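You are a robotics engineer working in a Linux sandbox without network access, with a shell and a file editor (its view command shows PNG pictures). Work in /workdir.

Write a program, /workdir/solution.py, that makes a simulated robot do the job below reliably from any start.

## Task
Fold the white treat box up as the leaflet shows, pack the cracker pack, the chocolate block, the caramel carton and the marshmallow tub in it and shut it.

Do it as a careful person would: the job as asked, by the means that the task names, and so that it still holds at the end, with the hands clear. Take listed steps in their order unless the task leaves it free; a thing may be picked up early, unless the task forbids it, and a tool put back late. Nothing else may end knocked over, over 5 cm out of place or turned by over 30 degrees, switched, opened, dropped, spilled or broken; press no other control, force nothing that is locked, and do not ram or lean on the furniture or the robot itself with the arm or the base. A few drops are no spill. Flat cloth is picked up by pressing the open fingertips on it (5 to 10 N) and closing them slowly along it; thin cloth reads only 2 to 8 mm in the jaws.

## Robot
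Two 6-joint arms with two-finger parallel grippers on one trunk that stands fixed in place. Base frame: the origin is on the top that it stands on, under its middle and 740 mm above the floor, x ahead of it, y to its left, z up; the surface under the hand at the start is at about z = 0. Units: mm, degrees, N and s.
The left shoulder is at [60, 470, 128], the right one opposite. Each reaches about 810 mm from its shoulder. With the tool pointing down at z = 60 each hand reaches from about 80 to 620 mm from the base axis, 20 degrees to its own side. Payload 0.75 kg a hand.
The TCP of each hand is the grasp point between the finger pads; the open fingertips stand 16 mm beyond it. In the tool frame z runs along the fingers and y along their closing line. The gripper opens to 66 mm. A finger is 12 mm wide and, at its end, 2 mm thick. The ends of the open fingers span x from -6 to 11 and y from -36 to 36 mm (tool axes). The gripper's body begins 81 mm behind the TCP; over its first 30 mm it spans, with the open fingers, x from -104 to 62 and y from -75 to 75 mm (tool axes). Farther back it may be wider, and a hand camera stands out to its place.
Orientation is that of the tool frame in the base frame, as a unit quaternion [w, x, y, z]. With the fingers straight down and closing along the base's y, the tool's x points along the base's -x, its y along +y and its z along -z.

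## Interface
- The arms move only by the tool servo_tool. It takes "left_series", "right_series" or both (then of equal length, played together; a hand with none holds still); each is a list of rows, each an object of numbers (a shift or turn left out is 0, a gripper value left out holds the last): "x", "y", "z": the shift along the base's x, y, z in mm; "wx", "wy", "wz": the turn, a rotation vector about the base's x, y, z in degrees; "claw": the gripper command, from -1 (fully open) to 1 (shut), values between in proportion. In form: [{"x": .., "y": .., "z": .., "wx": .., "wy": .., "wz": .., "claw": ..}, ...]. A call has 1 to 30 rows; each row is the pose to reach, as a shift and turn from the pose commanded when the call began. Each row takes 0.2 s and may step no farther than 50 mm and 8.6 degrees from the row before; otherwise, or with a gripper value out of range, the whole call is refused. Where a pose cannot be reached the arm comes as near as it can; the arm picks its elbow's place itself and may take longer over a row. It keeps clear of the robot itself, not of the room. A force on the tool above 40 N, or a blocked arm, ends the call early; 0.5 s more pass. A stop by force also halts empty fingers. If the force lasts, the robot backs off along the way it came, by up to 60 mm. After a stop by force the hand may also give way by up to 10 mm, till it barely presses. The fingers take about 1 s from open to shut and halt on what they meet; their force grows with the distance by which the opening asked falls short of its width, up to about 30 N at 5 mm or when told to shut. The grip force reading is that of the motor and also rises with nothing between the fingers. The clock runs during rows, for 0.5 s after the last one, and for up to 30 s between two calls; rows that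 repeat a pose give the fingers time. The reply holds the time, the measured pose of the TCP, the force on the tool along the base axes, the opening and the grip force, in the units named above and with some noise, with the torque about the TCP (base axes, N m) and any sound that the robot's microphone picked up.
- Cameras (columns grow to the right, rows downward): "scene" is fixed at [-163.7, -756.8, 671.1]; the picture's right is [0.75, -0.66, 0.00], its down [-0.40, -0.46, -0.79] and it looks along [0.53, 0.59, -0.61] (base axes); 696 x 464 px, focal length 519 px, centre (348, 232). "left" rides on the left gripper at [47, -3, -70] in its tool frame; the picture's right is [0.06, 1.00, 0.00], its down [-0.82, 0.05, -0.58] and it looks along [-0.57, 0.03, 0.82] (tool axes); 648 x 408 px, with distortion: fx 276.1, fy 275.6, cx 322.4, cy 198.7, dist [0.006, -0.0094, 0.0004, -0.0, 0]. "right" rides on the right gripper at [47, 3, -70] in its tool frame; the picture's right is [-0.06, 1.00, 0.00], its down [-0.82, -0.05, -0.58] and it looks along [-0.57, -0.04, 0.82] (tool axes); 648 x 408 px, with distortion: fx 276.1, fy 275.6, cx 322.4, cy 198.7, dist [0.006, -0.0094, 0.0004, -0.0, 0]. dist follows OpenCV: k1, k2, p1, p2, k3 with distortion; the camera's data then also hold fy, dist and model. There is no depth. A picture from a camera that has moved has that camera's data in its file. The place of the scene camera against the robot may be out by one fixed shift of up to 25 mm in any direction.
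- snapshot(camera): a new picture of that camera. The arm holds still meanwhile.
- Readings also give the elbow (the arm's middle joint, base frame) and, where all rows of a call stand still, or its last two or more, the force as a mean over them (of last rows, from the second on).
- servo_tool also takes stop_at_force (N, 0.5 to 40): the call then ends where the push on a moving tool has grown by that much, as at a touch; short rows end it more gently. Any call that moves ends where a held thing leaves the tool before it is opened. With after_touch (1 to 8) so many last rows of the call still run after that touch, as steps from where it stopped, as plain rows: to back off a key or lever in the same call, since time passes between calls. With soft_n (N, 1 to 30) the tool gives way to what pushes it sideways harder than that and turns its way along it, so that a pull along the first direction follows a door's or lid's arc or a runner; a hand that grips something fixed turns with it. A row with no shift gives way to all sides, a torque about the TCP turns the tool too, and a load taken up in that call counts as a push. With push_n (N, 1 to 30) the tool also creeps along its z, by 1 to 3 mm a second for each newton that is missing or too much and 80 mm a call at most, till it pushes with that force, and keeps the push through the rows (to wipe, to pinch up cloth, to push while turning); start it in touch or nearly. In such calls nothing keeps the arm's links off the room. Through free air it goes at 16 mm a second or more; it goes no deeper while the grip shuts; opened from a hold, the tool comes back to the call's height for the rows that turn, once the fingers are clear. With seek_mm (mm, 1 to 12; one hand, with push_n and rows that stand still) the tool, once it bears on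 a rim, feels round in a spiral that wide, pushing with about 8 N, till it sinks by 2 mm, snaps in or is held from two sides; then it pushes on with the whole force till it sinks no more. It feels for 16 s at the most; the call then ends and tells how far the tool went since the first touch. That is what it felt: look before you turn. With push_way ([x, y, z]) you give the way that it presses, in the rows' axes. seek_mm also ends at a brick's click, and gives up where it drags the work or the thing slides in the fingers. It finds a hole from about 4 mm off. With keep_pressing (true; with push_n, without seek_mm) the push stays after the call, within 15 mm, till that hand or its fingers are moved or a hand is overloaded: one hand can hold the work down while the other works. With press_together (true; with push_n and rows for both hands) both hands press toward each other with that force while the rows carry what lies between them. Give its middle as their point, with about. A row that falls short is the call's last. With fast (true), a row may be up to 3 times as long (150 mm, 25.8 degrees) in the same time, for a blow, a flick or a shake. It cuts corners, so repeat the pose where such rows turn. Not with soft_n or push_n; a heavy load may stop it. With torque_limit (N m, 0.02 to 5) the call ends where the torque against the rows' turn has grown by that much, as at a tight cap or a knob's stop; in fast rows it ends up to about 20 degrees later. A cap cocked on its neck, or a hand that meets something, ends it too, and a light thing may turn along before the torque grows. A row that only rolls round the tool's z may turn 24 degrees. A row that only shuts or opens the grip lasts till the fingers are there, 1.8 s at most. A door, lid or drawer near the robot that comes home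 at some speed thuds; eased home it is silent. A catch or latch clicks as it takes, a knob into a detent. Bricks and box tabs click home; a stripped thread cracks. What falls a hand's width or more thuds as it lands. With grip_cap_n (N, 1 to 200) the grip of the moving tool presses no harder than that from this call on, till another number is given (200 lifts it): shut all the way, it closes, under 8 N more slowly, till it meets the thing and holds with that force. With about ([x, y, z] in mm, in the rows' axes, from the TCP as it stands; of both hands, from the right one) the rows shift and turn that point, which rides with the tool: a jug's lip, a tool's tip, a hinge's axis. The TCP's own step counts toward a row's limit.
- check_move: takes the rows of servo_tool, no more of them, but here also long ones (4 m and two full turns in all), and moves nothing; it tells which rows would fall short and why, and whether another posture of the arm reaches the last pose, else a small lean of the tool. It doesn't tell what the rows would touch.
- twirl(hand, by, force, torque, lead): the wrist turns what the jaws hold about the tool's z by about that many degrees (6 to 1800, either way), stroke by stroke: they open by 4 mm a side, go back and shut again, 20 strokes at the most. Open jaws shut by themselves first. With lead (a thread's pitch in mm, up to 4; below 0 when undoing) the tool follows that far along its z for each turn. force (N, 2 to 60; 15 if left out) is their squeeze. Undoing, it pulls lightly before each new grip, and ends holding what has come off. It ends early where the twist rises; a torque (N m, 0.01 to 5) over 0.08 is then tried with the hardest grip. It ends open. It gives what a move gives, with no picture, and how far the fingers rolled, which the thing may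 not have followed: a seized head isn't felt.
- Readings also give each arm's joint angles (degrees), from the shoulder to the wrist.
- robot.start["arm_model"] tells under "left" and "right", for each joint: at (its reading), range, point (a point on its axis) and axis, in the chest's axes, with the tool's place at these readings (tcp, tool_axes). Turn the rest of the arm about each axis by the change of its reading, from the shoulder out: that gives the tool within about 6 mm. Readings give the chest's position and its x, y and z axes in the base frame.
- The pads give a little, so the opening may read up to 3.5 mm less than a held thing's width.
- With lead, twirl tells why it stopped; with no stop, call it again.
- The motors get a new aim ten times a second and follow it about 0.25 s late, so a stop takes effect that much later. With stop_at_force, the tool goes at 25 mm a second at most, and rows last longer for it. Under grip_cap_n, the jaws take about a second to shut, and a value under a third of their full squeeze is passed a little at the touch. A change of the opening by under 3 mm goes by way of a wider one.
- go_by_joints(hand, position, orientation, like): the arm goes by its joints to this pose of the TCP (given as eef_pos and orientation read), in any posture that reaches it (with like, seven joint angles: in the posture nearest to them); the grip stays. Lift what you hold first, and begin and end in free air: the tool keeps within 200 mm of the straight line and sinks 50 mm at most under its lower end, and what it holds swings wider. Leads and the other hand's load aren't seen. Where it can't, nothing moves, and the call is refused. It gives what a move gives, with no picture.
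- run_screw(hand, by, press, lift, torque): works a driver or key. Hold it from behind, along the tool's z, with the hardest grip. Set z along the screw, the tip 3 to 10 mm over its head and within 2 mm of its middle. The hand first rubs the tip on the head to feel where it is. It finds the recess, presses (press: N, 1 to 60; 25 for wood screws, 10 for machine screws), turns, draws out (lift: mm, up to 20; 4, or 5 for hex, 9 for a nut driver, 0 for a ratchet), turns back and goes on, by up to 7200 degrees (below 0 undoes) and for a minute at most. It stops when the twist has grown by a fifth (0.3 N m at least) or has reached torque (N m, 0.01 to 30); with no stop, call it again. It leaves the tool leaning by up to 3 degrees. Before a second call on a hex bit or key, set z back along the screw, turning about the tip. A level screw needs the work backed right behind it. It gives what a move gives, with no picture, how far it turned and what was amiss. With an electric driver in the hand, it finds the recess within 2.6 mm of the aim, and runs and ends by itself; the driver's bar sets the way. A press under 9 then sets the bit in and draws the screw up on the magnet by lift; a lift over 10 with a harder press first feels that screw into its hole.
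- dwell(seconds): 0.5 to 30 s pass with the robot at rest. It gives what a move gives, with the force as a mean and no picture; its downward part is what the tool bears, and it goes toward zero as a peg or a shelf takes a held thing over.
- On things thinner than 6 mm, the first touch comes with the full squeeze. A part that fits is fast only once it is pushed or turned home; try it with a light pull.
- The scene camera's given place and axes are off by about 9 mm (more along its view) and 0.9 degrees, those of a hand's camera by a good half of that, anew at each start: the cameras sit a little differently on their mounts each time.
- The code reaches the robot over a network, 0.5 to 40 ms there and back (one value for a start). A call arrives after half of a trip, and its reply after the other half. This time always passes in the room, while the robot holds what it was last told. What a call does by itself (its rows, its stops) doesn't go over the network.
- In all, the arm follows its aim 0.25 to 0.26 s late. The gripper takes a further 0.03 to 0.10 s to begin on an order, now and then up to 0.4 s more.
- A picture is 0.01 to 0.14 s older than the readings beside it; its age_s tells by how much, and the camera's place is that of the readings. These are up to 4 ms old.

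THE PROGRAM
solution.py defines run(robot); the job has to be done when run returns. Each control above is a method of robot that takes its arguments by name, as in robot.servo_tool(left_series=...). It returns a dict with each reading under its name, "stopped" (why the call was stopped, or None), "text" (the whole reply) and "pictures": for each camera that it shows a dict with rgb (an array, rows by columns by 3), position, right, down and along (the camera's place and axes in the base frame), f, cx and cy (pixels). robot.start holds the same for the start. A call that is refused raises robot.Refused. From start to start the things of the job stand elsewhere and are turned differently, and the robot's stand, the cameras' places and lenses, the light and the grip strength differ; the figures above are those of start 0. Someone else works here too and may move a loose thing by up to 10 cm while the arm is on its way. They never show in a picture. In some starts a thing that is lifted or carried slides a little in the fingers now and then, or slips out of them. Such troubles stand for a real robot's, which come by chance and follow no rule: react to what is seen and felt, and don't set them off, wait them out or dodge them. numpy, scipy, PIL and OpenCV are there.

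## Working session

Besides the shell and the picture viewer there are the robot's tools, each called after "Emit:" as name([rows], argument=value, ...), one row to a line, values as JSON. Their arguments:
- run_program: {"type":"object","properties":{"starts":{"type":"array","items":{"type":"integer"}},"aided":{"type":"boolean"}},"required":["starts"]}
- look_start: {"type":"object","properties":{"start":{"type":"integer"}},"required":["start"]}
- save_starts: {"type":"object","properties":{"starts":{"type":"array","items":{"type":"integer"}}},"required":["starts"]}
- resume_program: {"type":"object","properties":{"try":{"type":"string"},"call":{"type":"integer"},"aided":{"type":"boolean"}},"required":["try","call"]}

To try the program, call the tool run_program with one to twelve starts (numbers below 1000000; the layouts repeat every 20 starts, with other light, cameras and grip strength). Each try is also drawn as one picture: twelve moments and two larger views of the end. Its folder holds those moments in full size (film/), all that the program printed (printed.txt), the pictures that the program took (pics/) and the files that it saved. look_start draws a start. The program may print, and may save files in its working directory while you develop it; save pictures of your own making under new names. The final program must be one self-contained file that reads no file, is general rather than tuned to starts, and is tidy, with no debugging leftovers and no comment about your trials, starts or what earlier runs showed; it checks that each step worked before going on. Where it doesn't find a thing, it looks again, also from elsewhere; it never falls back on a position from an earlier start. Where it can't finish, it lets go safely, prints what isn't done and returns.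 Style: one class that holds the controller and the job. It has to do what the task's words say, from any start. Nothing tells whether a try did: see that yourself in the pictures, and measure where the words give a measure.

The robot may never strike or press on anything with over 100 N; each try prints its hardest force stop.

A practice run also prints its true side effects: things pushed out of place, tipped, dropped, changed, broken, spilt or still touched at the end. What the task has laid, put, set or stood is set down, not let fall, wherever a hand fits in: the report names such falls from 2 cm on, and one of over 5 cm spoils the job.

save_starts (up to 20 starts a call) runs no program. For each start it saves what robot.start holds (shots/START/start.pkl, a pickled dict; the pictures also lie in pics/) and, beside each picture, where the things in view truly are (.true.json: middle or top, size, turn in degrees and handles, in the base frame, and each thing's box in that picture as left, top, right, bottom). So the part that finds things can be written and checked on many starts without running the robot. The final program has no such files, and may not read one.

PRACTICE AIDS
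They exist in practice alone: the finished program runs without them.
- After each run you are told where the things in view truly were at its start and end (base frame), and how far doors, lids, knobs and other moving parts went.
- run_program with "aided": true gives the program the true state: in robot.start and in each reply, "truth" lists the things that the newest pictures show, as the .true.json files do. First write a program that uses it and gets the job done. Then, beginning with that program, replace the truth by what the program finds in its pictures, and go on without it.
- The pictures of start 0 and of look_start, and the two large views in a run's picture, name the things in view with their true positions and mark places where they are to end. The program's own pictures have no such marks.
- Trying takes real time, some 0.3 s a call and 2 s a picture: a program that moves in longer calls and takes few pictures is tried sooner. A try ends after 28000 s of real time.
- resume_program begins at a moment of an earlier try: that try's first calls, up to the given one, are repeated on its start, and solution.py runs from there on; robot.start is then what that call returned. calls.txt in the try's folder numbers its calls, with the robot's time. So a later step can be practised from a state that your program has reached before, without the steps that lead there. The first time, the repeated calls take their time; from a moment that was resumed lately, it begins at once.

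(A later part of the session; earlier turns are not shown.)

```bash
cd /workdir/src; wc -l *.py; cat f_fold.py
```

```text
   141 a_head.py
   210 b_arm.py
   312 c_see.py
    12 cases.py
   257 d_treats.py
    95 dbg.py
    40 dry.py
    42 dryfix.py
    80 e_track.py
     4 ed.py
    14 ev.py
    16 evt.py
   402 f_fold.py
     8 fw.py
     8 lifts.py
    21 load.py
    15 mkdata.py
    17 mktreat.py
     9 ov.py
    15 replay.py
     8 sc.py
    11 show.py
    10 sl.py
     4 st.py
     1 state.py
     9 sum.py
    17 t1.py
     3 t2.py
    13 t3.py
     8 t3b.py
     6 t4.py
     8 v1.py
     8 vt.py
     5 x1.py
     2 x2.py
    27 x3.py
    19 x4.py
     3 x5.py
    12 x6.py
  1892 total

    # ------------------------------------------------------------------ folding

    def hold(self, hand, x, y, tool, force, z=CARD):
        """Holds the card down with the open fingertips."""
        z += 6 * abs(tool[2, 0])
        self.travel(hand, *self.at(x, y, z + 25, tool)[:2])
        self.approach(hand, self.at(x, y, z + 12))
        self.move(hand, self.at(x, y, z), self.at(x, y, z, force=-force * UP), step=6)

    def slide(self, place, slack):
        """Slides the card toward a place if it lies farther off than slack; True if it had to."""
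        start, change = self.box, wrap(place - self.box, vec(9999, 9999, 360))
        if norm(change * (1, 1, 3)) < slack:
            return False
        spots = {RIGHT: -165, LEFT: 15} if self.angles["far side"] > 5 else {RIGHT: -35, LEFT: 170}
        tools, ways = {LEFT: rot(x=-18) @ ACROSS[LEFT], RIGHT: rot(x=15) @ ACROSS[RIGHT]}, {}
        if start[1] < -220 or not self.reachable(LEFT, *self.at(0, spots[LEFT], 140, tools[LEFT])[:2]):
            spots, change = {RIGHT: 150}, change * (1, .75, .3)
        for hand, y in spots.items():
            self.hold(hand, 0, y, tools[hand], 7)
            tip = self.goal[hand][0]
            way = placed(start + change, (0, y, tip[2])) - tip
            ways[hand] = [(tip, None, None, 4.5 * way / max(norm(way), 12) - 7 * UP),
                          (tip + way, rot(z=start[2] + change[2]) @ tools[hand])]
        try:
            self.move_both(ways, step=4, turn=2, settle=2)
        finally:
            gone, whole = np.sum([(norm(self.pose(hand)[0] - a[0]), norm(b[0] - a[0]))
                                  for hand, (a, b) in ways.items()], 0)
            self.box = start + change * min(1, gone / whole)
        self.let_go()
        return True

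    def stroke(self, hand, tool, crease, out, length, start, end, force=PRESS):
        """Bends a narrow panel from angle start toward end. One fingertip holds the card down
        inside the crease; the other takes the panel by its edge as the hand rocks up and shuts."""
        crease, out = vec(*crease, CARD), vec(*out, 0)

        def at(tilt, span, inset, press=0., opening=OPEN, z=0., pull=0.):
            turn = rot(*(tilt * np.cross(out, UP)))
            return self.at(*(crease - inset * out + turn @ out * span / 2 + z * UP), turn @ tool,
                           opening, -press * UP - pull * out)

        edge, flat = self.chord(start, length, 0)[0], start < 6
        if flat:
            inset, tilt = 71 - length, -2.2
            self.approach(hand, *(at(-4, OPEN, inset - 10, z=z) for z in (65, 25, 10)))
            self.move(hand, *(at(tilt - 2, OPEN, inset + deeper, press, z=1.6)
                              for deeper, press in ((-10, 0), (-10, 3), (3, 3), (0, PRESS))), step=3.5)
            self.move(hand, at(tilt - 1.2, OPEN, inset, PRESS), at(tilt, OPEN, inset, PRESS, 58),
                      jaw=1.5, settle=0, grip_cap_n=12)
        else:
            inset, tilt = min(length + 8, OPEN - 1 - edge), -1.5
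            self.approach(hand, *(at(tilt, OPEN, inset - 6, z=z) for z in (60, 10)))
            self.move(hand, at(tilt, OPEN, inset, z=5), at(tilt, OPEN, inset),
                      at(tilt, OPEN, inset, PRESS), step=4)
            self.move(hand, at(tilt, inset + edge, inset, PRESS, inset + edge - 5, pull=PULL), jaw=3,
                      settle=2, grip_cap_n=10.5 if start < 45 else 14)
        span = self.opening(hand)
        foot = span + 1 - edge if start < 45 else inset
        middle = (self.pose(hand)[0] - placed(self.box, crease)) @ rot(z=self.box[2])
        inset = span / 2 - middle @ out if flat else inset
        path, way_back = self.rocking(length, foot, tilt, start, end), [at(0, OPEN, inset, PRESS / 2)]
        effort = min(self.attempt // 2, 3) + 2 if flat else 0
        for leg in np.array_split(path, len(path) // 6 + 1):
            self.move(hand, *(at(a, span, inset, np.interp(angle, (132, 148), (PRESS, force)) + 1.2 * effort,
                                 span - np.interp(angle - a, (70, 110), (8, 3)) - effort,
                                 pull=np.interp(angle - a, (50, 80), (PULL + 2.2 * effort, 0)))
                              for angle, a, span in leg[::-1 - flat][::-1]), settle=0, slippery=True,
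                      **{"grip_cap_n": 12.5 + 2 * effort} if flat else {})
            way_back += [at(a, span, inset, PRESS / 2, min(OPEN, span + 3)) for _, a, span in leg[::3]]
            if self.opening(hand) > leg[-1, 2] + 7 or flat and self.reading[hand + "_finger_force"] < 2:
                break
        self.move(hand, *way_back[::-1], slippery=True, grip_cap_n=200)
        self.move(hand, at(0, OPEN, inset, z=3), at(0, OPEN, inset - 8, z=15), at(0, OPEN, 20, z=65),
                  step=15)

    @staticmethod
    def chord(angle, radius, foot):
        """From the inner fingertip to a point on the outside of a panel, as (outward, up)."""
        return vec(foot + radius * cos(angle) + CARD / 2 * sin(angle),
                   radius * sin(angle) - CARD / 2 * (1 + cos(angle)))

    def rocking(self, length, foot, tilt, start, end):
        """The hand's tilt and span for each angle of a panel whose edge rests on the outer pad."""
        seat, path = self.chord(start, length, foot) @ (-sin(tilt), cos(tilt)), []
        end = max(end if foot > length - 5 else min(end, 132), start + 6)
        for angle in np.arange(end, start + 2, -4)[::-1]:
            edge, flank = (self.chord(angle, r, foot) for r in (length, max(foot - 16, 29)))
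            tilt = atan2(edge[1], edge[0]) - np.degrees(np.arcsin(min(seat / norm(edge), .8)))
            if path and angle > 90:
                tilt = max(tilt, path[-1][1] + 5)
            if path and tilt > MOST_TILT and angle < MOST_TILT + 42:
                break
            tilt = min(tilt, MOST_TILT, atan2(flank[1], flank[0]) if angle > 90 else 90)
            if angle - tilt < 90:
                span = edge @ (cos(tilt), sin(tilt))
            elif tilt == MOST_TILT:
                span = (foot * sin(angle) + CARD / 2 * (1 + cos(angle))) / sin(angle - tilt)
            else:
                span = norm(flank)
            path.append((angle, tilt, min(span, OPEN + 2)))

    def fold(self, name, tool, place, enough, end, force=PRESS):
        """Overbends a side, a wing or the flap till it stays up by itself."""
        _, crease, out, outline = PANELS[name]
        self.locate(RIGHT, *crease, tool, name)
        if self.angles[name] > enough - max(0, self.attempt - 9) / 2:
            return True
        if not self.slide(place, 22):
            self.stroke(RIGHT, tool, crease, out, max(np.subtract(outline, crease) @ out),
                        self.angles[name], end, force)
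        return False

    def turn_ear(self, hand, name):
        """Sweeps an ear round and pinches it against the inside of its side wall."""
        crease = vec(*PANELS[name][1], 0)
        sx, sy, _ = np.sign(crease)

        def at(angle, gap=0, z=15, opening=None):
            turn = rot(-sy * np.interp(angle, (0, 60, 110, 170), (10, 20, 20, 10)),
                       sx * np.interp(angle, (20, 100), (26, 0)))
            gap += np.interp(angle, (0, 45, 90, 135, 175), (3.5, 7, 8, 6, 2.5))
            radius = np.interp(angle, (0, 90, 150), (44, 36, 38))
            finger = crease + (sx, sy, 1) * (rot(z=angle) @ vec(gap, radius, z))
            span = max(4, np.interp(angle, (100, 140), (104, 93)) - sx * finger[0])
            return self.at(*(finger + turn[:, 0] * sx * span / 2), turn @ ACROSS[hand], opening or span)

        self.travel(hand, *at(0, 35, 90)[:3], over=90)
        self.move(hand, at(0, 22), step=25)
        self.move(hand, *(at(angle) for angle in range(0, 171, 10)), at(172, opening=8), step=9,
                  settle=3, slippery=True)
        self.move(hand, at(150, opening=36), at(130), at(105), at(105, z=80), slippery=True)

    def fold_ear(self, name, place):
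        sx, sy = np.sign(PANELS[name][1])
        hand = LEFT if sy > 0 else RIGHT
        self.locate(hand, sx * 50, sy * 120, ACROSS[hand], name)
        if self.angles[name] > 65:
            return True
        if not self.slide(place, 25):
            self.hold(OTHER[hand], -15 * sx, -8 - 32 * sy,
                      rot(x=22 * sy) @ rot(z=25 * sx * sy) @ ACROSS[OTHER[hand]], 14)
            self.turn_ear(hand, name)
            self.let_go()
        return False

    def crease_inner_wall(self):
        self.locate(LEFT, -20, 150, DOWN, "wall top", height=85)
        angle = self.angles["inner wall"] + self.angles["wall top"]
        if angle < 13 and not self.slide(BODY_PLACE, 25):
            self.stroke(LEFT, DOWN, (0, 144.4), (0, 1), 52.9, angle, 58)
        return angle >= 13

    def under_front(self, finger, force=NO_FORCE):
        """Waypoint with the outer fingertip of the open, leaning hand at a point."""
        return self.at(*(finger - ray(-38) * OPEN / 2), rot(x=-38) @ DOWN, OPEN, force)

    def over_front(self, angle, bend, radius=22, push=0., press=0.):
        """Waypoint with the inner fingertip on the inner wall, bent against the front wall."""
        finger = FRONT + WALL * ray(angle) + radius * ray(angle + bend)
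        tilt = np.interp(bend, (20, 80, 140), (-33, -20, 0))
        span = max(6, np.interp(bend, (110, 145), (108, 98)) - finger[1]) / cos(tilt)
        return self.at(*(finger + ray(tilt) * span / 2), rot(x=tilt) @ DOWN, span,
                       push * ray(angle + bend + 90) - press * UP)

    def raise_front(self):
        """Runs a fingertip in under the inner wall and swings the front wall up."""
        def wall(angle, push=0):
            return self.under_front(FRONT + WALL * ray(angle) + 36 * ray(angle + 10),
                                    push * ray(angle + 100))

        self.approach(LEFT, *(self.under_front(vec(0, y, z)) for y, z in ((220, 10), (208, 10))))
        self.move(LEFT, *(self.under_front(vec(0, y, 6)) for y in (203, 190)),
                  *(wall(angle, 3) for angle in range(4, 85, 5)), step=9, settle=0)
        self.move(LEFT, wall(60), wall(40), self.under_front(vec(0, 190, 95)), step=15)

    def crease_wall_top(self):
        """Breaks the creases of the front wall's narrow top with a long lever, then presses close
        to them to bring the top down onto the ears."""
        self.move(LEFT, self.over_front(45, -25, 70), self.over_front(45, -40, 35), self.over_front(48, -5),
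                  *(self.over_front(angle, 10, push=4) for angle in range(56, 93, 6)), settle=0)
        self.roll_front(np.r_[16:59:6])
        self.move(LEFT, *(self.over_front(angle, 15) for angle in (91, 70, 45)), self.over_front(42, 35, 13),
                  *(self.over_front(angle, 50, 13, 5) for angle in range(52, 83, 6)), step=7, settle=0,
                  slippery=True)
        for bend, press in (70, 8), (80, 16), (90, 22), (100, 26), (110, 28):
            self.move(LEFT, self.over_front(83, bend, 13, press=press), settle=1, slippery=True)

    def roll_front(self, bends):
        """Rolls the inner wall over the ears."""
        for leg in np.array_split(bends, len(bends) // 3 or 1):
            self.move(LEFT, *(self.over_front(91, b, np.interp(b, (20, 110, 160), (21, 24, 42)),
                                              np.interp(b, (110, 140), (17, 0)),
                                              np.interp(b, (30, 70, 120, 140), (6, 0, 0, 6)))
                              for b in leg), settle=0, slippery=True)
            if self.pose(LEFT)[0][2] > max(40, self.goal[LEFT][0][2] + 4):
                raise InterruptedError("the inner wall does not pass over the ears")

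    def pinch_front(self):
        """Pinches the foot of the inner wall home, rocking so that its tabs ride over the floor,
        and strokes it down so that they catch in their slots."""
        rocking = (86, 8, 29, 0, (0, 0, -2)), (90, 10, 0, 0, (0, 3, 2)), (93, 9, 0, -9, (0, 6, 5))
        for y, z, opening, tilt, force in rocking * 4:
            self.move(LEFT, self.at(0, y, z, rot(x=tilt) @ DOWN, opening, force), step=4, jaw=5,
                      settle=4, slippery=True)
            if self.opening(LEFT) < 11:
                self.move(LEFT, self.at(0, 94, 4, DOWN, 0, (0, 3, -18)), self.at(0, 94, 4, DOWN, 20),
                          step=2, jaw=5, slippery=True, grip_cap_n=13)
                break

    def lock_front(self):
        self.locate(LEFT, -20, 105, DOWN, "front wall", "wall top", height=110)
        wall, bend = self.angles["front wall"], self.angles["inner wall"] + self.angles["wall top"]
        if wall > 80 and bend > 100:
            self.angles.update({name: 89. for name, angle in self.angles.items() if angle > 60})
            return True
        if self.slide(BODY_PLACE, 25):
            return False
        self.travel(LEFT, *self.under_front(vec(0, 225, 100))[:2])
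        self.hold(RIGHT, 0, -35, rot(x=35) @ ACROSS[RIGHT], 20)
        if wall < 28:
            self.raise_front()
        if bend > 75:
            self.move(LEFT, *(self.under_front(FRONT + 35 * ray(angle), angle / 20 * ray(angle + 90))
                              for angle in range(22, 89, 6)), step=15)
        else:
            self.crease_wall_top()
        self.roll_front(np.r_[(bend - 5 if bend > 75 else 106):156:6])
        self.pinch_front()
        self.let_go()
        return False

    def press_tabs(self):
        """Presses on the front wall's top till its tabs have clicked into their slots."""
        self.locate(LEFT, 0, 110, ACROSS[LEFT], height=110)
        if self.attempt:
            self.travel(LEFT, *self.at(0, 91, 70, DOWN, 36)[:3])
            self.approach(LEFT, self.at(0, 90, 25))
            self.pinch_front()
            self.let_go()
        self.hold(LEFT, 0, 88, ACROSS[LEFT], 18 + 2 * self.attempt, WALL + CARD)
        self.let_go()
        return self.heard.count("click") > 1 - self.attempt // 3

    # ------------------------------------------------------------------ the lid

    def behind_lid(self, wall, lid, radius, push=0., gap=0., tilt=35):
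        """Waypoint with a fingertip on the outside of the lid, for angles of back wall and lid."""
        finger = BACK + WALL * ray(180 - wall) + rot(x=-wall - lid) @ vec(0, -radius, -3.5 - gap)
        span = np.interp(wall + lid, (20, 60, 90, 120), (4, 50, 50, 4))
        return self.at(*(finger - ray(tilt) * span / 2), rot(x=tilt) @ DOWN, span,
                       push * ray(90 - wall - lid))

    def swing_back_wall(self, angles, push):
        self.move(RIGHT, *(self.behind_lid(a, 0, np.interp(a, (50, 85), (170, 120)), push)
                           for a in angles))

    def reach_under_lid(self):
        self.travel(RIGHT, *self.at(0, -370, 15, rot(x=35) @ DOWN, 4)[:3], over=210)
        self.move(RIGHT, self.at(0, -315, 15))

    def raise_back(self):
        """Lifts the lid by a wing, gets a finger under it and creases the back wall upright."""
        def at(angle, opening, height=24, pull=0):
            turn = rot(x=-angle)
            return self.at(*(BACK + turn @ vec(-86.5, -120, height)), rot(x=-.38 * angle) @ ACROSS[RIGHT],
                           opening, turn @ vec(0, -pull, pull))

        self.locate(LEFT, 0, 70, ACROSS[LEFT], "back wall", height=100)
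        if self.angles["back wall"] > 17:
            return True
        if self.angles["back wall"] > 8 or not self.slide(LID_PLACE, 25):
            self.hold(LEFT, 0, 35, rot(x=-15) @ ACROSS[LEFT], 12)
            if self.angles["back wall"] <= 8:
                self.travel(RIGHT, *at(0, 40, 60)[:3])
                self.approach(RIGHT, at(0, 40))
                self.move(RIGHT, at(0, 0), settle=3)
                self.move(RIGHT, *(at(angle, 0, pull=3) for angle in range(5, 56, 5)))
                self.move(RIGHT, *(at(angle, 0) for angle in range(50, 24, -5)))
                self.move(RIGHT, at(25, 40), at(25, 40, 80))
            self.reach_under_lid()
            self.swing_back_wall(range(10, 91, 5), 1.5)
            self.swing_back_wall(range(85, 14, -5), 0)
            self.move(RIGHT, self.at(0, -380, 60))
            self.let_go()
        return False

    def astride(self, turn, bend, push=0., press=0., gap=0., span=None, tilt=None):
        """Waypoint with one fingertip on the lid and one on its flap."""
        hinge, down, outward = BACK + WALL * UP, ray(90 - turn), ray(270 - turn - bend)
        on_lid = hinge + 150 * ray(180 - turn) - (2.5 + gap) * down
        on_flap = (hinge + LID * ray(180 - turn) + 27 * ray(180 - turn - bend) + CARD / 2 * outward
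                   - gap * down)
        span = span or norm(on_flap - on_lid)
        tilt = atan2(*(on_flap - on_lid)[:0:-1]) if tilt is None else tilt
        return self.at(*(on_lid + ray(tilt) * span / 2), rot(x=tilt) @ DOWN, span,
                       press * down - push * outward)

    def shut(self):
        """Swings the lid over, bends its flap in behind the front wall and presses it home."""
        self.locate(LEFT, 0, 110, ACROSS[LEFT], "back wall", "lid", height=120)
        if self.angles["back wall"] + self.angles["lid"] > 177:
            return True
        self.travel(LEFT, *self.at(0, 125, 50, rot(x=-45) @ ACROSS[LEFT])[:2])
        self.move(LEFT, self.at(0, 105, 42), step=10)
        self.reach_under_lid()
        self.swing_back_wall(range(10, 91, 5), 1.5)
        self.move(RIGHT, *(self.behind_lid(89, lid, np.interp(lid, (5, 45), (120, 90)), 2.5, 0,
                                           np.interp(lid, (30, 60), (35, 45))) for lid in range(5, 66, 5)))
        self.move(LEFT, self.at(0, 135, 55), self.at(0, 200, 130))
        self.angles.update({"back wall": 90., "lid": 62., "far wing": 90., "near wing": 90., "flap": 60.})
        self.watch(LEFT, -10, 135, DOWN, height=160)
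        self.angles["flap"] = 88.
        self.travel(LEFT, *self.at(0, 160, 150, rot(x=-10) @ DOWN)[:2])
        self.approach(LEFT, self.astride(155, 55, gap=20, span=OPEN, tilt=-5))
        self.move(LEFT, self.astride(155, 55, press=1, span=OPEN, tilt=0), self.astride(157, 60, press=2),
                  step=6)
        self.move(RIGHT, self.behind_lid(90, 63, 80, gap=20, tilt=45),
                  self.at(0, -125, 100, rot(x=30) @ ACROSS[RIGHT], OPEN), self.at(0, -120, 35),
                  self.at(0, -104, 35))
        for bend, push in (75, 3.7), (90, 6.3), (105, 9):
            self.move_both({LEFT: [self.astride(160, bend, push, 2)],
                            RIGHT: [self.at(0, -104, 35, force=(0, push * sin(bend - 20), 0))]},
                           step=2, turn=3, jaw=3, slippery=True)
        self.move(LEFT, *(self.astride(turn, 105, 8, 2) for turn in (163, 167, 171)), step=5, slippery=True)
        self.move_both({LEFT: [self.astride(turn, 90, press=press, span=60, tilt=tilt)
                               for turn, press, tilt in ((173.5, 4, -10), (177, 4, 5), (181, 8, 8))],
                        RIGHT: [self.at(0, -108, 35, force=NO_FORCE)]},
                       step=4, turn=4, settle=3, slippery=True)
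        self.move_both({LEFT: [self.astride(180, 90, gap=100, span=60, tilt=0)],
                        RIGHT: [self.at(0, -220, 60)]})
        return False

    # ------------------------------------------------------------------ the job

    def find_blank(self):
        for hand in HANDS:
            self.stand_by(hand)
            self.approach(hand, (self.goal[hand][0] - 15 * UP,))
        self.box = self.spot_blank(self.survey(RIGHT))
        return self.calibrate(9, 8)

    def centre_blank(self):
        self.locate(RIGHT, 0, 40, ACROSS[RIGHT])
        return not self.slide(BODY_PLACE, 20) and self.calibrate(7, 3)

    def steps(self):
        """Each step looks at how things stand: it returns True if it is done, or else works on."""
        yield "finding the flat card", 3, self.find_blank
        yield "finding the treats", 3, self.find_treats
        for name in TREATS:
            yield f"setting the {name} aside", 8, self.set_aside, name
        yield "sliding the card to the middle", 12, self.centre_blank
        for flank in FLANK:
            yield (f"raising the {flank} side", 25, self.fold, flank + " side", ACROSS[RIGHT],
                   BODY_PLACE + ASIDE[flank], 83, 156, 27)
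        for flank in FLANK:
            yield (f"turning the {flank} front ear in", 8, self.fold_ear, flank + " front ear",
                   BODY_PLACE + ASIDE[flank])
        yield "creasing the inner wall", 10, self.crease_inner_wall
        yield "rolling the front wall over the ears", 10, self.lock_front
        yield "pressing the tabs home", 5, self.press_tabs
        for flank in FLANK:
            yield (f"turning the {flank} back ear in", 8, self.fold_ear, flank + " back ear",
                   LID_PLACE + 3 * ASIDE["far"])
        for flank in FLANK:
            yield (f"creasing the {flank} wing", 25, self.fold, flank + " wing", ACROSS[RIGHT],
                   LID_PLACE + ASIDE[flank], 88, 176)
        yield "creasing the flap", 25, self.fold, "flap", DOWN, LID_PLACE + ASIDE["near"], 58, 110
        yield "raising the back wall", 6, self.raise_back
        for name in TREATS:
            yield f"packing the {name}", 8, self.pack, name
        yield "shutting the lid", 5, self.shut

    def run(self):
        steps = list(self.steps())
        for done, (_, attempts, step, *arguments) in enumerate(steps):
            if not self.persist(attempts, step, *arguments):
                print("Not done:", ", ".join(title for title, *_ in steps[done:]))
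                break
        for hand in HANDS:
            with suppress(InterruptedError, self.robot.Refused):
                self.let_go()
                self.stand_by(hand)

    def persist(self, attempts, step, *arguments):
        for self.attempt in range(attempts):
            try:
                if step(*arguments):
                    return True
            except (InterruptedError, self.robot.Refused) as trouble:
                self.recover(trouble)
        return False

    def recover(self, trouble):
        print("Starting the step anew:", trouble)
        for _ in range(3):
            with suppress(InterruptedError, self.robot.Refused):
                return self.let_go()
```

```bash
cd /workdir/src; cat a_head.py b_arm.py
```

```text
"""Folds the white treat box, packs the four treats in it and shuts it.

Units are mm, degrees and N. A hand's pose is that of the point between its fingertips.
The box frame lies under the middle of the box's floor, y toward the front wall, z up.
"""
from contextlib import suppress
from itertools import product
from types import SimpleNamespace

import cv2
import numpy as np
from scipy.optimize import least_squares
from scipy.spatial.transform import Rotation


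def vec(*values):
    return np.array(values, float)


def sin(angle):
    return np.sin(np.radians(angle))


def cos(angle):
    return np.cos(np.radians(angle))


def atan2(y, x):
    return np.degrees(np.arctan2(y, x))


def norm(v):
    return np.linalg.norm(v, axis=-1)


def normal(along):
    """Unit vectors across directions in a picture."""
    return along[:, ::-1] * (-1, 1) / (norm(along)[:, None] + 1e-9)


def wrap(angle, period=360):
    return (angle + period / 2) % period - period / 2


def rot(x=0., y=0., z=0.):
    """Matrix of a rotation vector."""
    return cv2.Rodrigues(np.radians(vec(x, y, z)))[0]


def rotvec(matrix):
    return np.degrees(Rotation.from_matrix(matrix).as_rotvec())


def ray(angle):
    """Direction in the box's y-z plane: 0 is to the front, 90 is up."""
    return vec(0, cos(angle), sin(angle))


def placed(pose, points):
    """Points of a thing that stands at (x, y, yaw), in the base frame."""
    return np.asarray(points, float) @ rot(z=pose[2]).T + (pose[0], pose[1], 0)


def mirrored(half):
    return half + [(-x, y) for x, y in half[::-1]]


# The arms. Their soft joints give way by SAG and COMPLIANCE (degrees per N m) and FRICTION.
LEFT, RIGHT = HANDS = "left", "right"
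SIDE, OTHER = {LEFT: -1, RIGHT: 1}, {LEFT: RIGHT, RIGHT: LEFT}
SHOULDER = {LEFT: vec(60, 470, 128), RIGHT: vec(60, -470, 128)}
UPPER_ARM, FOREARM, HAND, FINGERTIP = vec(59.55, 0, 300), 300, 199.75, 16
JOINT_LOW, JOINT_HIGH = vec(-172, -101, 14, -172, -102, -172), vec(172, 67, 175, 172, 123, 172)
SAG = vec(0, -.145, -.12, -.5, -.25, 0)
FRICTION = vec(.05, .75, .38, .14, .28, .25)
COMPLIANCE = vec(.43, .24, .22, .6, .3, 2)
OPEN = 66
UP, NO_FORCE = vec(0, 0, 1), vec(0, 0, 0)
DOWN = np.diag([-1., 1, -1])
ACROSS = {hand: rot(z=90 * SIDE[hand]) @ DOWN for hand in HANDS}
FINGER = np.array([(-2, 32, 17), (12, 32, 17), (12, 37, 17), (-17, 32, -45), (21, 60, -45)])
GRIPPER = np.array([*product((-6, 11), (-36, 36), (0,)), *product((-15, 20), (-58, 58), (-60,)),
                    *product((-30, 30), (-75, 0, 75), (-95, -130)),
                    *product((-110, 70), (-25, 25), (-85, -140)),
                    *product((-35, 35), (-35, 35), (-215,))], float)

# The card: for each panel its parent, a point of its crease, the way out from it, its outline.
CARD = 3
PANELS = {
    "floor": (None, None, None, mirrored([(91.5, -96.6), (91.5, 96.5)])),
    "front wall": ("floor", (0, 96.5), (0, 1), mirrored([(92.5, 96.5), (92.5, 144.4)])),
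    "wall top": ("front wall", (0, 144.4), (0, 1), mirrored([(88.4, 144.4), (88.4, 151.3)])),
    "inner wall": ("wall top", (0, 151.3), (0, 1), mirrored(
        [(88.4, 151.3), (85.7, 197.3), (67.5, 197.3), (65.3, 200.2), (34.7, 200.2),
         (32.5, 197.3)])),
    "back wall": ("floor", (0, -96.6), (0, -1), mirrored([(91.4, -144.4), (91.4, -96.6)])),
    "lid": ("back wall", (0, -144.4), (0, -1), mirrored([(87.6, -327), (87.6, -144.4)])),
    "flap": ("lid", (0, -327), (0, -1), mirrored([(71, -368.2), (82.9, -327)])),
}
HANDED_PANELS = {
    "side": ("floor", (91.5, 0), (1, 0), [(91.5, -94), (139.3, -94), (139.3, 94), (91.5, 94)]),
    "front ear": ("{} side", (91.5, 93.3), (0, 1),
                  [(94.4, 94), (137.3, 94), (137.2, 133), (127.4, 153), (94.4, 153)]),
    "back ear": ("{} side", (91.5, -93.3), (0, -1),
                 [(94.4, -148.5), (127.6, -148.5), (137.3, -128.5), (137.3, -94), (94.4, -94)]),
    "wing": ("lid", (87.6, -235), (1, 0),
             [(87.6, -321.5), (127, -305.7), (127, -194), (119, -178.5), (111, -166.5),
              (102, -156.5), (94, -152), (87.6, -151)]),
}
FLANK = {"far": 1, "near": -1}
PANELS.update({
    f"{flank} {name}": (parent.format(flank), (s * at[0], at[1]), (s * out[0], out[1]),
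                        [(s * x, y) for x, y in outline[::s]])
    for flank, s in FLANK.items() for name, (parent, at, out, outline) in HANDED_PANELS.items()})
FOLDS = {"side": range(0, 100, 3), "ear": range(-21, 130, 3), "wing": range(0, 135, 3),
         "flap": range(0, 100, 3), "wall": (*range(0, 75, 4), 89), "top": range(0, 95, 7),
         "lid": range(-2, 98, 4)}
SLOTS = [(s * x, 89.75) for s in (1, -1) for x in (38, 46, 54, 62)]
WALL, LID = 47.9, 182.6
FRONT, BACK = vec(0, 96.5, CARD / 2), vec(0, -96.6, CARD / 2)
PRESS, PULL, MOST_TILT = 18, 4, 43
BODY_PLACE, LID_PLACE = vec(250, -75, 0), vec(285, 75, 0)
ASIDE = {"far": vec(-20, 0, 0), "near": vec(20, 0, 0)}

# The treats: size, place in the box, colour against the white card, light (1) or dark (-1) print,
# and the lines of print on their tops as (half length, place, height).
TREATS = {
    "marshmallow tub": SimpleNamespace(
        size=(54, 54, 36), place=(38, -36), colour=(1, .73, .86), ink=-1,
        lines=((12, 4, 5), (17, -3, 5))),
    "cracker pack": SimpleNamespace(
        size=(70, 52, 30), place=(-36, -36), colour=(.4, .56, .8), ink=1,
        lines=((17, 12.5, 7), (27, 2, 7), (24, -10.5, 1), (24, -16, 1))),
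    "caramel carton": SimpleNamespace(
        size=(52, 46, 30), place=(-40, 38), colour=(.9, .6, .21), ink=-1,
        lines=((9.5, 10, 5), (20, 2, 5), (18, -9, 1), (18, -14.5, 1))),
    "chocolate block": SimpleNamespace(
        size=(74, 40, 19), place=(34, 38), colour=(.54, .38, .28), ink=1,
        lines=((11, 10.5, 6.5), (28, .5, 6.5), (26, -8, 1), (26, -12.5, 1))),
}
TUB = "marshmallow tub"


class TreatBoxJob:
    """Drives the two arms and does the job."""

    def __init__(self, robot):
        self.robot = robot
        self.reading = robot.start
        self.heard = ""
        self.offsets = {hand: np.zeros(12) for hand in HANDS}
        self.mount, self.command, self.goal, self.drift = {}, {}, {}, {}
        for hand in HANDS:
            picture = robot.start["pictures"][hand]
            tip, axes = self.forward(hand, self.joints(hand))[:2]
            lens = np.column_stack([picture[key] for key in ("right", "down", "along")])
            self.mount[hand] = (picture["position"] - tip) @ axes, rot(*rotvec(axes.T @ lens))
            self.rebase(hand)
        self.rim, self.card_map = self.sample_card()
        self.angles = dict.fromkeys(PANELS, 0.)
        self.box = None
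        self.sightings, self.blank_poses = [], []
        self.white, self.treats = dict.fromkeys(HANDS, 1), {}
        self.spots = self.held = None
        self.attempt = 0

    # ------------------------------------------------------------------ arm model

    @staticmethod
    def forward(hand, q):
        """Fingertip point, tool axes, and each joint's place and axis."""
        s = SIDE[hand]
        upper = rot(z=s * q[0]) @ rot(y=q[1])
        fore = upper @ rot(y=q[2])
        bent = fore @ rot(z=s * q[3]) @ rot(y=q[4])
        tool = bent @ rot(z=s * q[5])
        elbow = SHOULDER[hand] + upper @ UPPER_ARM
        wrist = elbow + FOREARM * fore[:, 2]
        places = np.array([SHOULDER[hand], SHOULDER[hand], elbow, wrist, wrist, wrist])
        axes = np.array([s * UP, upper[:, 1], upper[:, 1], s * fore[:, 2], bent[:, 1],
                         s * tool[:, 2]])
        return wrist + (HAND + FINGERTIP) * tool[:, 2], tool, places, axes

    @staticmethod
    def inverse(hand, tip, tool):
        """Joint angles of a pose; NaN beyond the arm's length."""
        wrist = tip - (HAND + FINGERTIP) * tool[:, 2] - SHOULDER[hand]
        upper, crook = norm(UPPER_ARM), atan2(UPPER_ARM[0], UPPER_ARM[2])
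        bend = (wrist @ wrist - upper ** 2 - FOREARM ** 2) / (2 * upper * FOREARM)
        if abs(bend) > 1:
            return np.full(6, np.nan)
        bend = np.degrees(np.arccos(bend))
        swing = atan2(wrist[1], wrist[0])
        lift = (atan2(norm(wrist[:2]), wrist[2])
                - atan2(FOREARM * sin(bend), upper + FOREARM * cos(bend)))
        m = (rot(z=swing) @ rot(y=lift + bend)).T @ tool
        s = SIDE[hand]
        return vec(s * swing, lift - crook, bend + crook, s * atan2(m[1, 2], m[0, 2]),
                   atan2(norm(m[:2, 2]), m[2, 2]), s * atan2(m[2, 1], -m[2, 0]))

    def reachable(self, hand, tip, tool, margin=0):
        q = self.inverse(hand, tip, tool)
        return bool(np.all((q > JOINT_LOW + margin) & (q < JOINT_HIGH - margin)))

    def give(self, hand, q, force=NO_FORCE):
        """How far the joints give way under the arm's weight and a push of the fingertips."""
        tip, tool, places, axes = self.forward(hand, q)
        weight = np.zeros(6)
        for joints, mass, centre in ((2, .8, places[1:3].mean(0)), (4, .74, places[2:4].mean(0)),
                                     (5, .9, places[3] + 80 * tool[:, 2])):
            weight[:joints] -= 9.81e-3 * mass * np.cross(axes, centre - places)[:joints, 2]
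        return SAG * weight + COMPLIANCE * (np.cross(axes, tip - places) @ force) / 1000

    def joints(self, hand):
        tool = Rotation.from_quat(np.roll(self.reading[hand + "_orientation"], -1)).as_matrix()
        return self.inverse(hand, self.reading[hand + "_eef_pos"] + FINGERTIP * tool[:, 2], tool)

    def pose(self, hand):
        return self.forward(hand, self.joints(hand) + self.offsets[hand][:6])[:2]

    def opening(self, hand):
        return float(self.reading[hand + "_grip_width"])

    @staticmethod
    def room(tip, tool):
        """Gap between the hand and the trunk behind it or the leaflet stand ahead of it."""
        x, y, z = (GRIPPER @ tool.T + tip).T
        trunk = np.hypot(x + .3 * z, y) - 45
        leaflet = np.maximum(430 + .7 * z - x, y - 150)
        return min(trunk.min(), leaflet.min())

    # ------------------------------------------------------------------ motion

    def rebase(self, hand):
        """Takes up the motion from where the hand has come to rest."""
        q = self.joints(hand)
        self.command[hand] = self.forward(hand, q + self.give(hand, q))[:2]
        self.goal[hand] = (*self.pose(hand), self.opening(hand), NO_FORCE)
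        self.drift[hand] = np.zeros(6)

    def approach(self, hand, *waypoints):
        """Moves through free air; the next moves make up for what the hand misses its goal by."""
        self.move(hand, *waypoints, step=20, settle=3)
        tip, tool = self.pose(hand)
        place, axes = self.command[hand]
        self.command[hand] = place + tip - self.goal[hand][0], axes @ self.goal[hand][1].T @ tool

    def interpolate(self, ways, step, turn, jaw):
        """Cuts the hands' waypoints (tip, axes, opening, force; None keeps) into equal rows."""
        paths = {hand: [self.goal[hand]] for hand in ways}
        for i in range(max(map(len, ways.values()))):
            legs, rows = {}, 1
            for hand, way in ways.items():
                old = paths[hand][-1]
                new = [o if n is None else n
                       for o, n in zip(old, (*way[min(i, len(way) - 1)], None, None, None))]
                leg = new[0] - old[0], rotvec(new[1] @ old[1].T), new[2] - old[2], new[3] - old[3]
                rows = max(rows, norm(leg[0]) / step, norm(leg[1]) / turn, abs(leg[2]) / jaw,
                           norm(leg[3]) / 6)
                legs[hand] = old, leg
            for hand, (old, leg) in legs.items():
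                paths[hand] += [(old[0] + f * leg[0], rot(*(f * leg[1])) @ old[1],
                                 old[2] + f * leg[2], old[3] + f * leg[3])
                                for f in np.linspace(0, 1, int(np.ceil(rows)) + 1)[1:]]
        return paths

    def commands(self, hand, path, settle):
        """Poses to command so that the soft arm follows a path and pushes as it says."""
        last, out = self.inverse(hand, *path[0][:2]), [self.command[hand]]
        for i, (tip, tool, _, force) in enumerate(path[1:], 2):
            q = self.inverse(hand, tip, tool)
            if not self.reachable(hand, tip, tool, -3):
                raise InterruptedError(f"the {hand} hand cannot reach {tip.round()}")
            self.drift[hand] = np.clip(self.drift[hand] + (q - last) / .15, -1, 1)
            if settle and i == len(path):
                self.drift[hand] = np.zeros(6)
            last = q
            aim = q - self.offsets[hand][:6] + self.give(hand, q, force)
            tip, tool = self.forward(hand, aim + FRICTION * self.drift[hand])[:2]
            shift, turn = tip - out[-1][0], rotvec(tool @ out[-1][1].T)
            share = 1 / max(1, norm(shift) / 46, norm(turn) / 8)
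            out.append((out[-1][0] + share * shift, rot(*(share * turn)) @ out[-1][1]))
        return out[1:]

    def row(self, hand, tip, tool, opening):
        place, axes = self.command[hand]
        shift = tip - place - FINGERTIP * (tool[:, 2] - axes[:, 2])
        values = *shift, *rotvec(tool @ axes.T), np.clip(1 - 2 * opening / OPEN, -1, 1)
        return dict(zip(("x", "y", "z", "wx", "wy", "wz", "claw"), map(float, values)))

    def move_both(self, ways, step=35, turn=6.5, jaw=14, settle=2, slippery=False, **options):
        """Moves hands through their waypoints. A stop raises InterruptedError, but for the
        card leaving the jaws in a slippery move."""
        paths = {hand: path + path[-1:] * settle
                 for hand, path in self.interpolate(ways, step, turn, jaw).items()}
        poses = {hand: self.commands(hand, paths[hand], settle) for hand in ways}
        done, total = 0, max(map(len, poses.values()))
        while done < total:
            end = min(done + 30, total)
            series = {hand + "_series": [self.row(hand, *poses[hand][i], paths[hand][i + 1][2])
                                         for i in range(done, end)] for hand in ways}
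            self.reading = self.robot.servo_tool(**series, **options)
            self.heard += str(self.reading.get("heard") or "")
            stop = self.reading["stopped"]
            for hand in ways:
                self.command[hand], self.goal[hand] = poses[hand][end - 1], paths[hand][end]
                if (any(key.startswith(hand + " hand out of reach") for key in self.reading)
                        and norm(self.pose(hand)[0] - self.goal[hand][0]) > 18):
                    stop = f"the {hand} hand falls short"
            for hand in ways if stop else ():
                self.rebase(hand)
            if stop and not (slippery and "left the tool" in stop):
                raise InterruptedError(stop)
            rows_run = [int(word) for word in (stop or "").split() if word.isdigit()]
            done = done + max(rows_run[0], 1) if rows_run else end

    def move(self, hand, *waypoints, **options):
        self.move_both({hand: waypoints}, **options)

    def travel(self, hand, tip, tool, opening=OPEN, force=NO_FORCE, over=110):
        """Goes up to a safe height, across and round the trunk, and down to a pose."""
        here, axes = self.goal[hand][:2]
        start, end = (vec(p[0], p[1], max(p[2], over)) for p in (here, tip))
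        if not self.reachable(hand, end, tool, -3):
            raise InterruptedError(f"the {hand} hand cannot reach {end.round()}")
        start = start if self.reachable(hand, start, axes, -3) else here
        q0, q1 = self.inverse(hand, start, axes), self.inverse(hand, end, tool)
        way = [(start, None, None, NO_FORCE)]
        stages = int(max(abs(q1 - q0).max() / 25, norm(end - start) / 60))
        for f in np.linspace(0, 1, stages + 2)[1:-1]:
            on_arc, turned = self.forward(hand, q0 + f * (q1 - q0))[:2]
            on_line = start + f * (end - start)
            if norm(on_line[:2]) < 160:
                on_line[0] = np.sqrt(160 ** 2 - on_line[1] ** 2)
            bearings = [atan2(*(point - SHOULDER[hand])[1::-1]) for point in (on_line, on_arc)]
            stage = on_line, rot(z=bearings[0] - bearings[1]) @ turned
            near = abs(self.inverse(hand, *stage) - q0 - f * (q1 - q0)).max() < 90
            way.append(stage if near and self.reachable(hand, *stage, 5) else (on_arc, turned))
        self.move(hand, *way, (end, tool, opening), (tip, tool, opening, force), settle=1)

    def stand_by(self, hand):
        """Takes a hand out of the other one's way and view."""
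        tip = vec(250, -330 * SIDE[hand], 220)
        if norm(self.goal[hand][0] - tip) > 5:
            self.travel(hand, tip, ACROSS[hand])

    def at(self, x, y, z, tool=None, opening=None, force=None):
        """Waypoint from a pose and a force in the box frame."""
        turn = rot(z=self.box[2])
        return (placed(self.box, (x, y, z)), None if tool is None else turn @ tool, opening,
                None if force is None else turn @ vec(*force))
```

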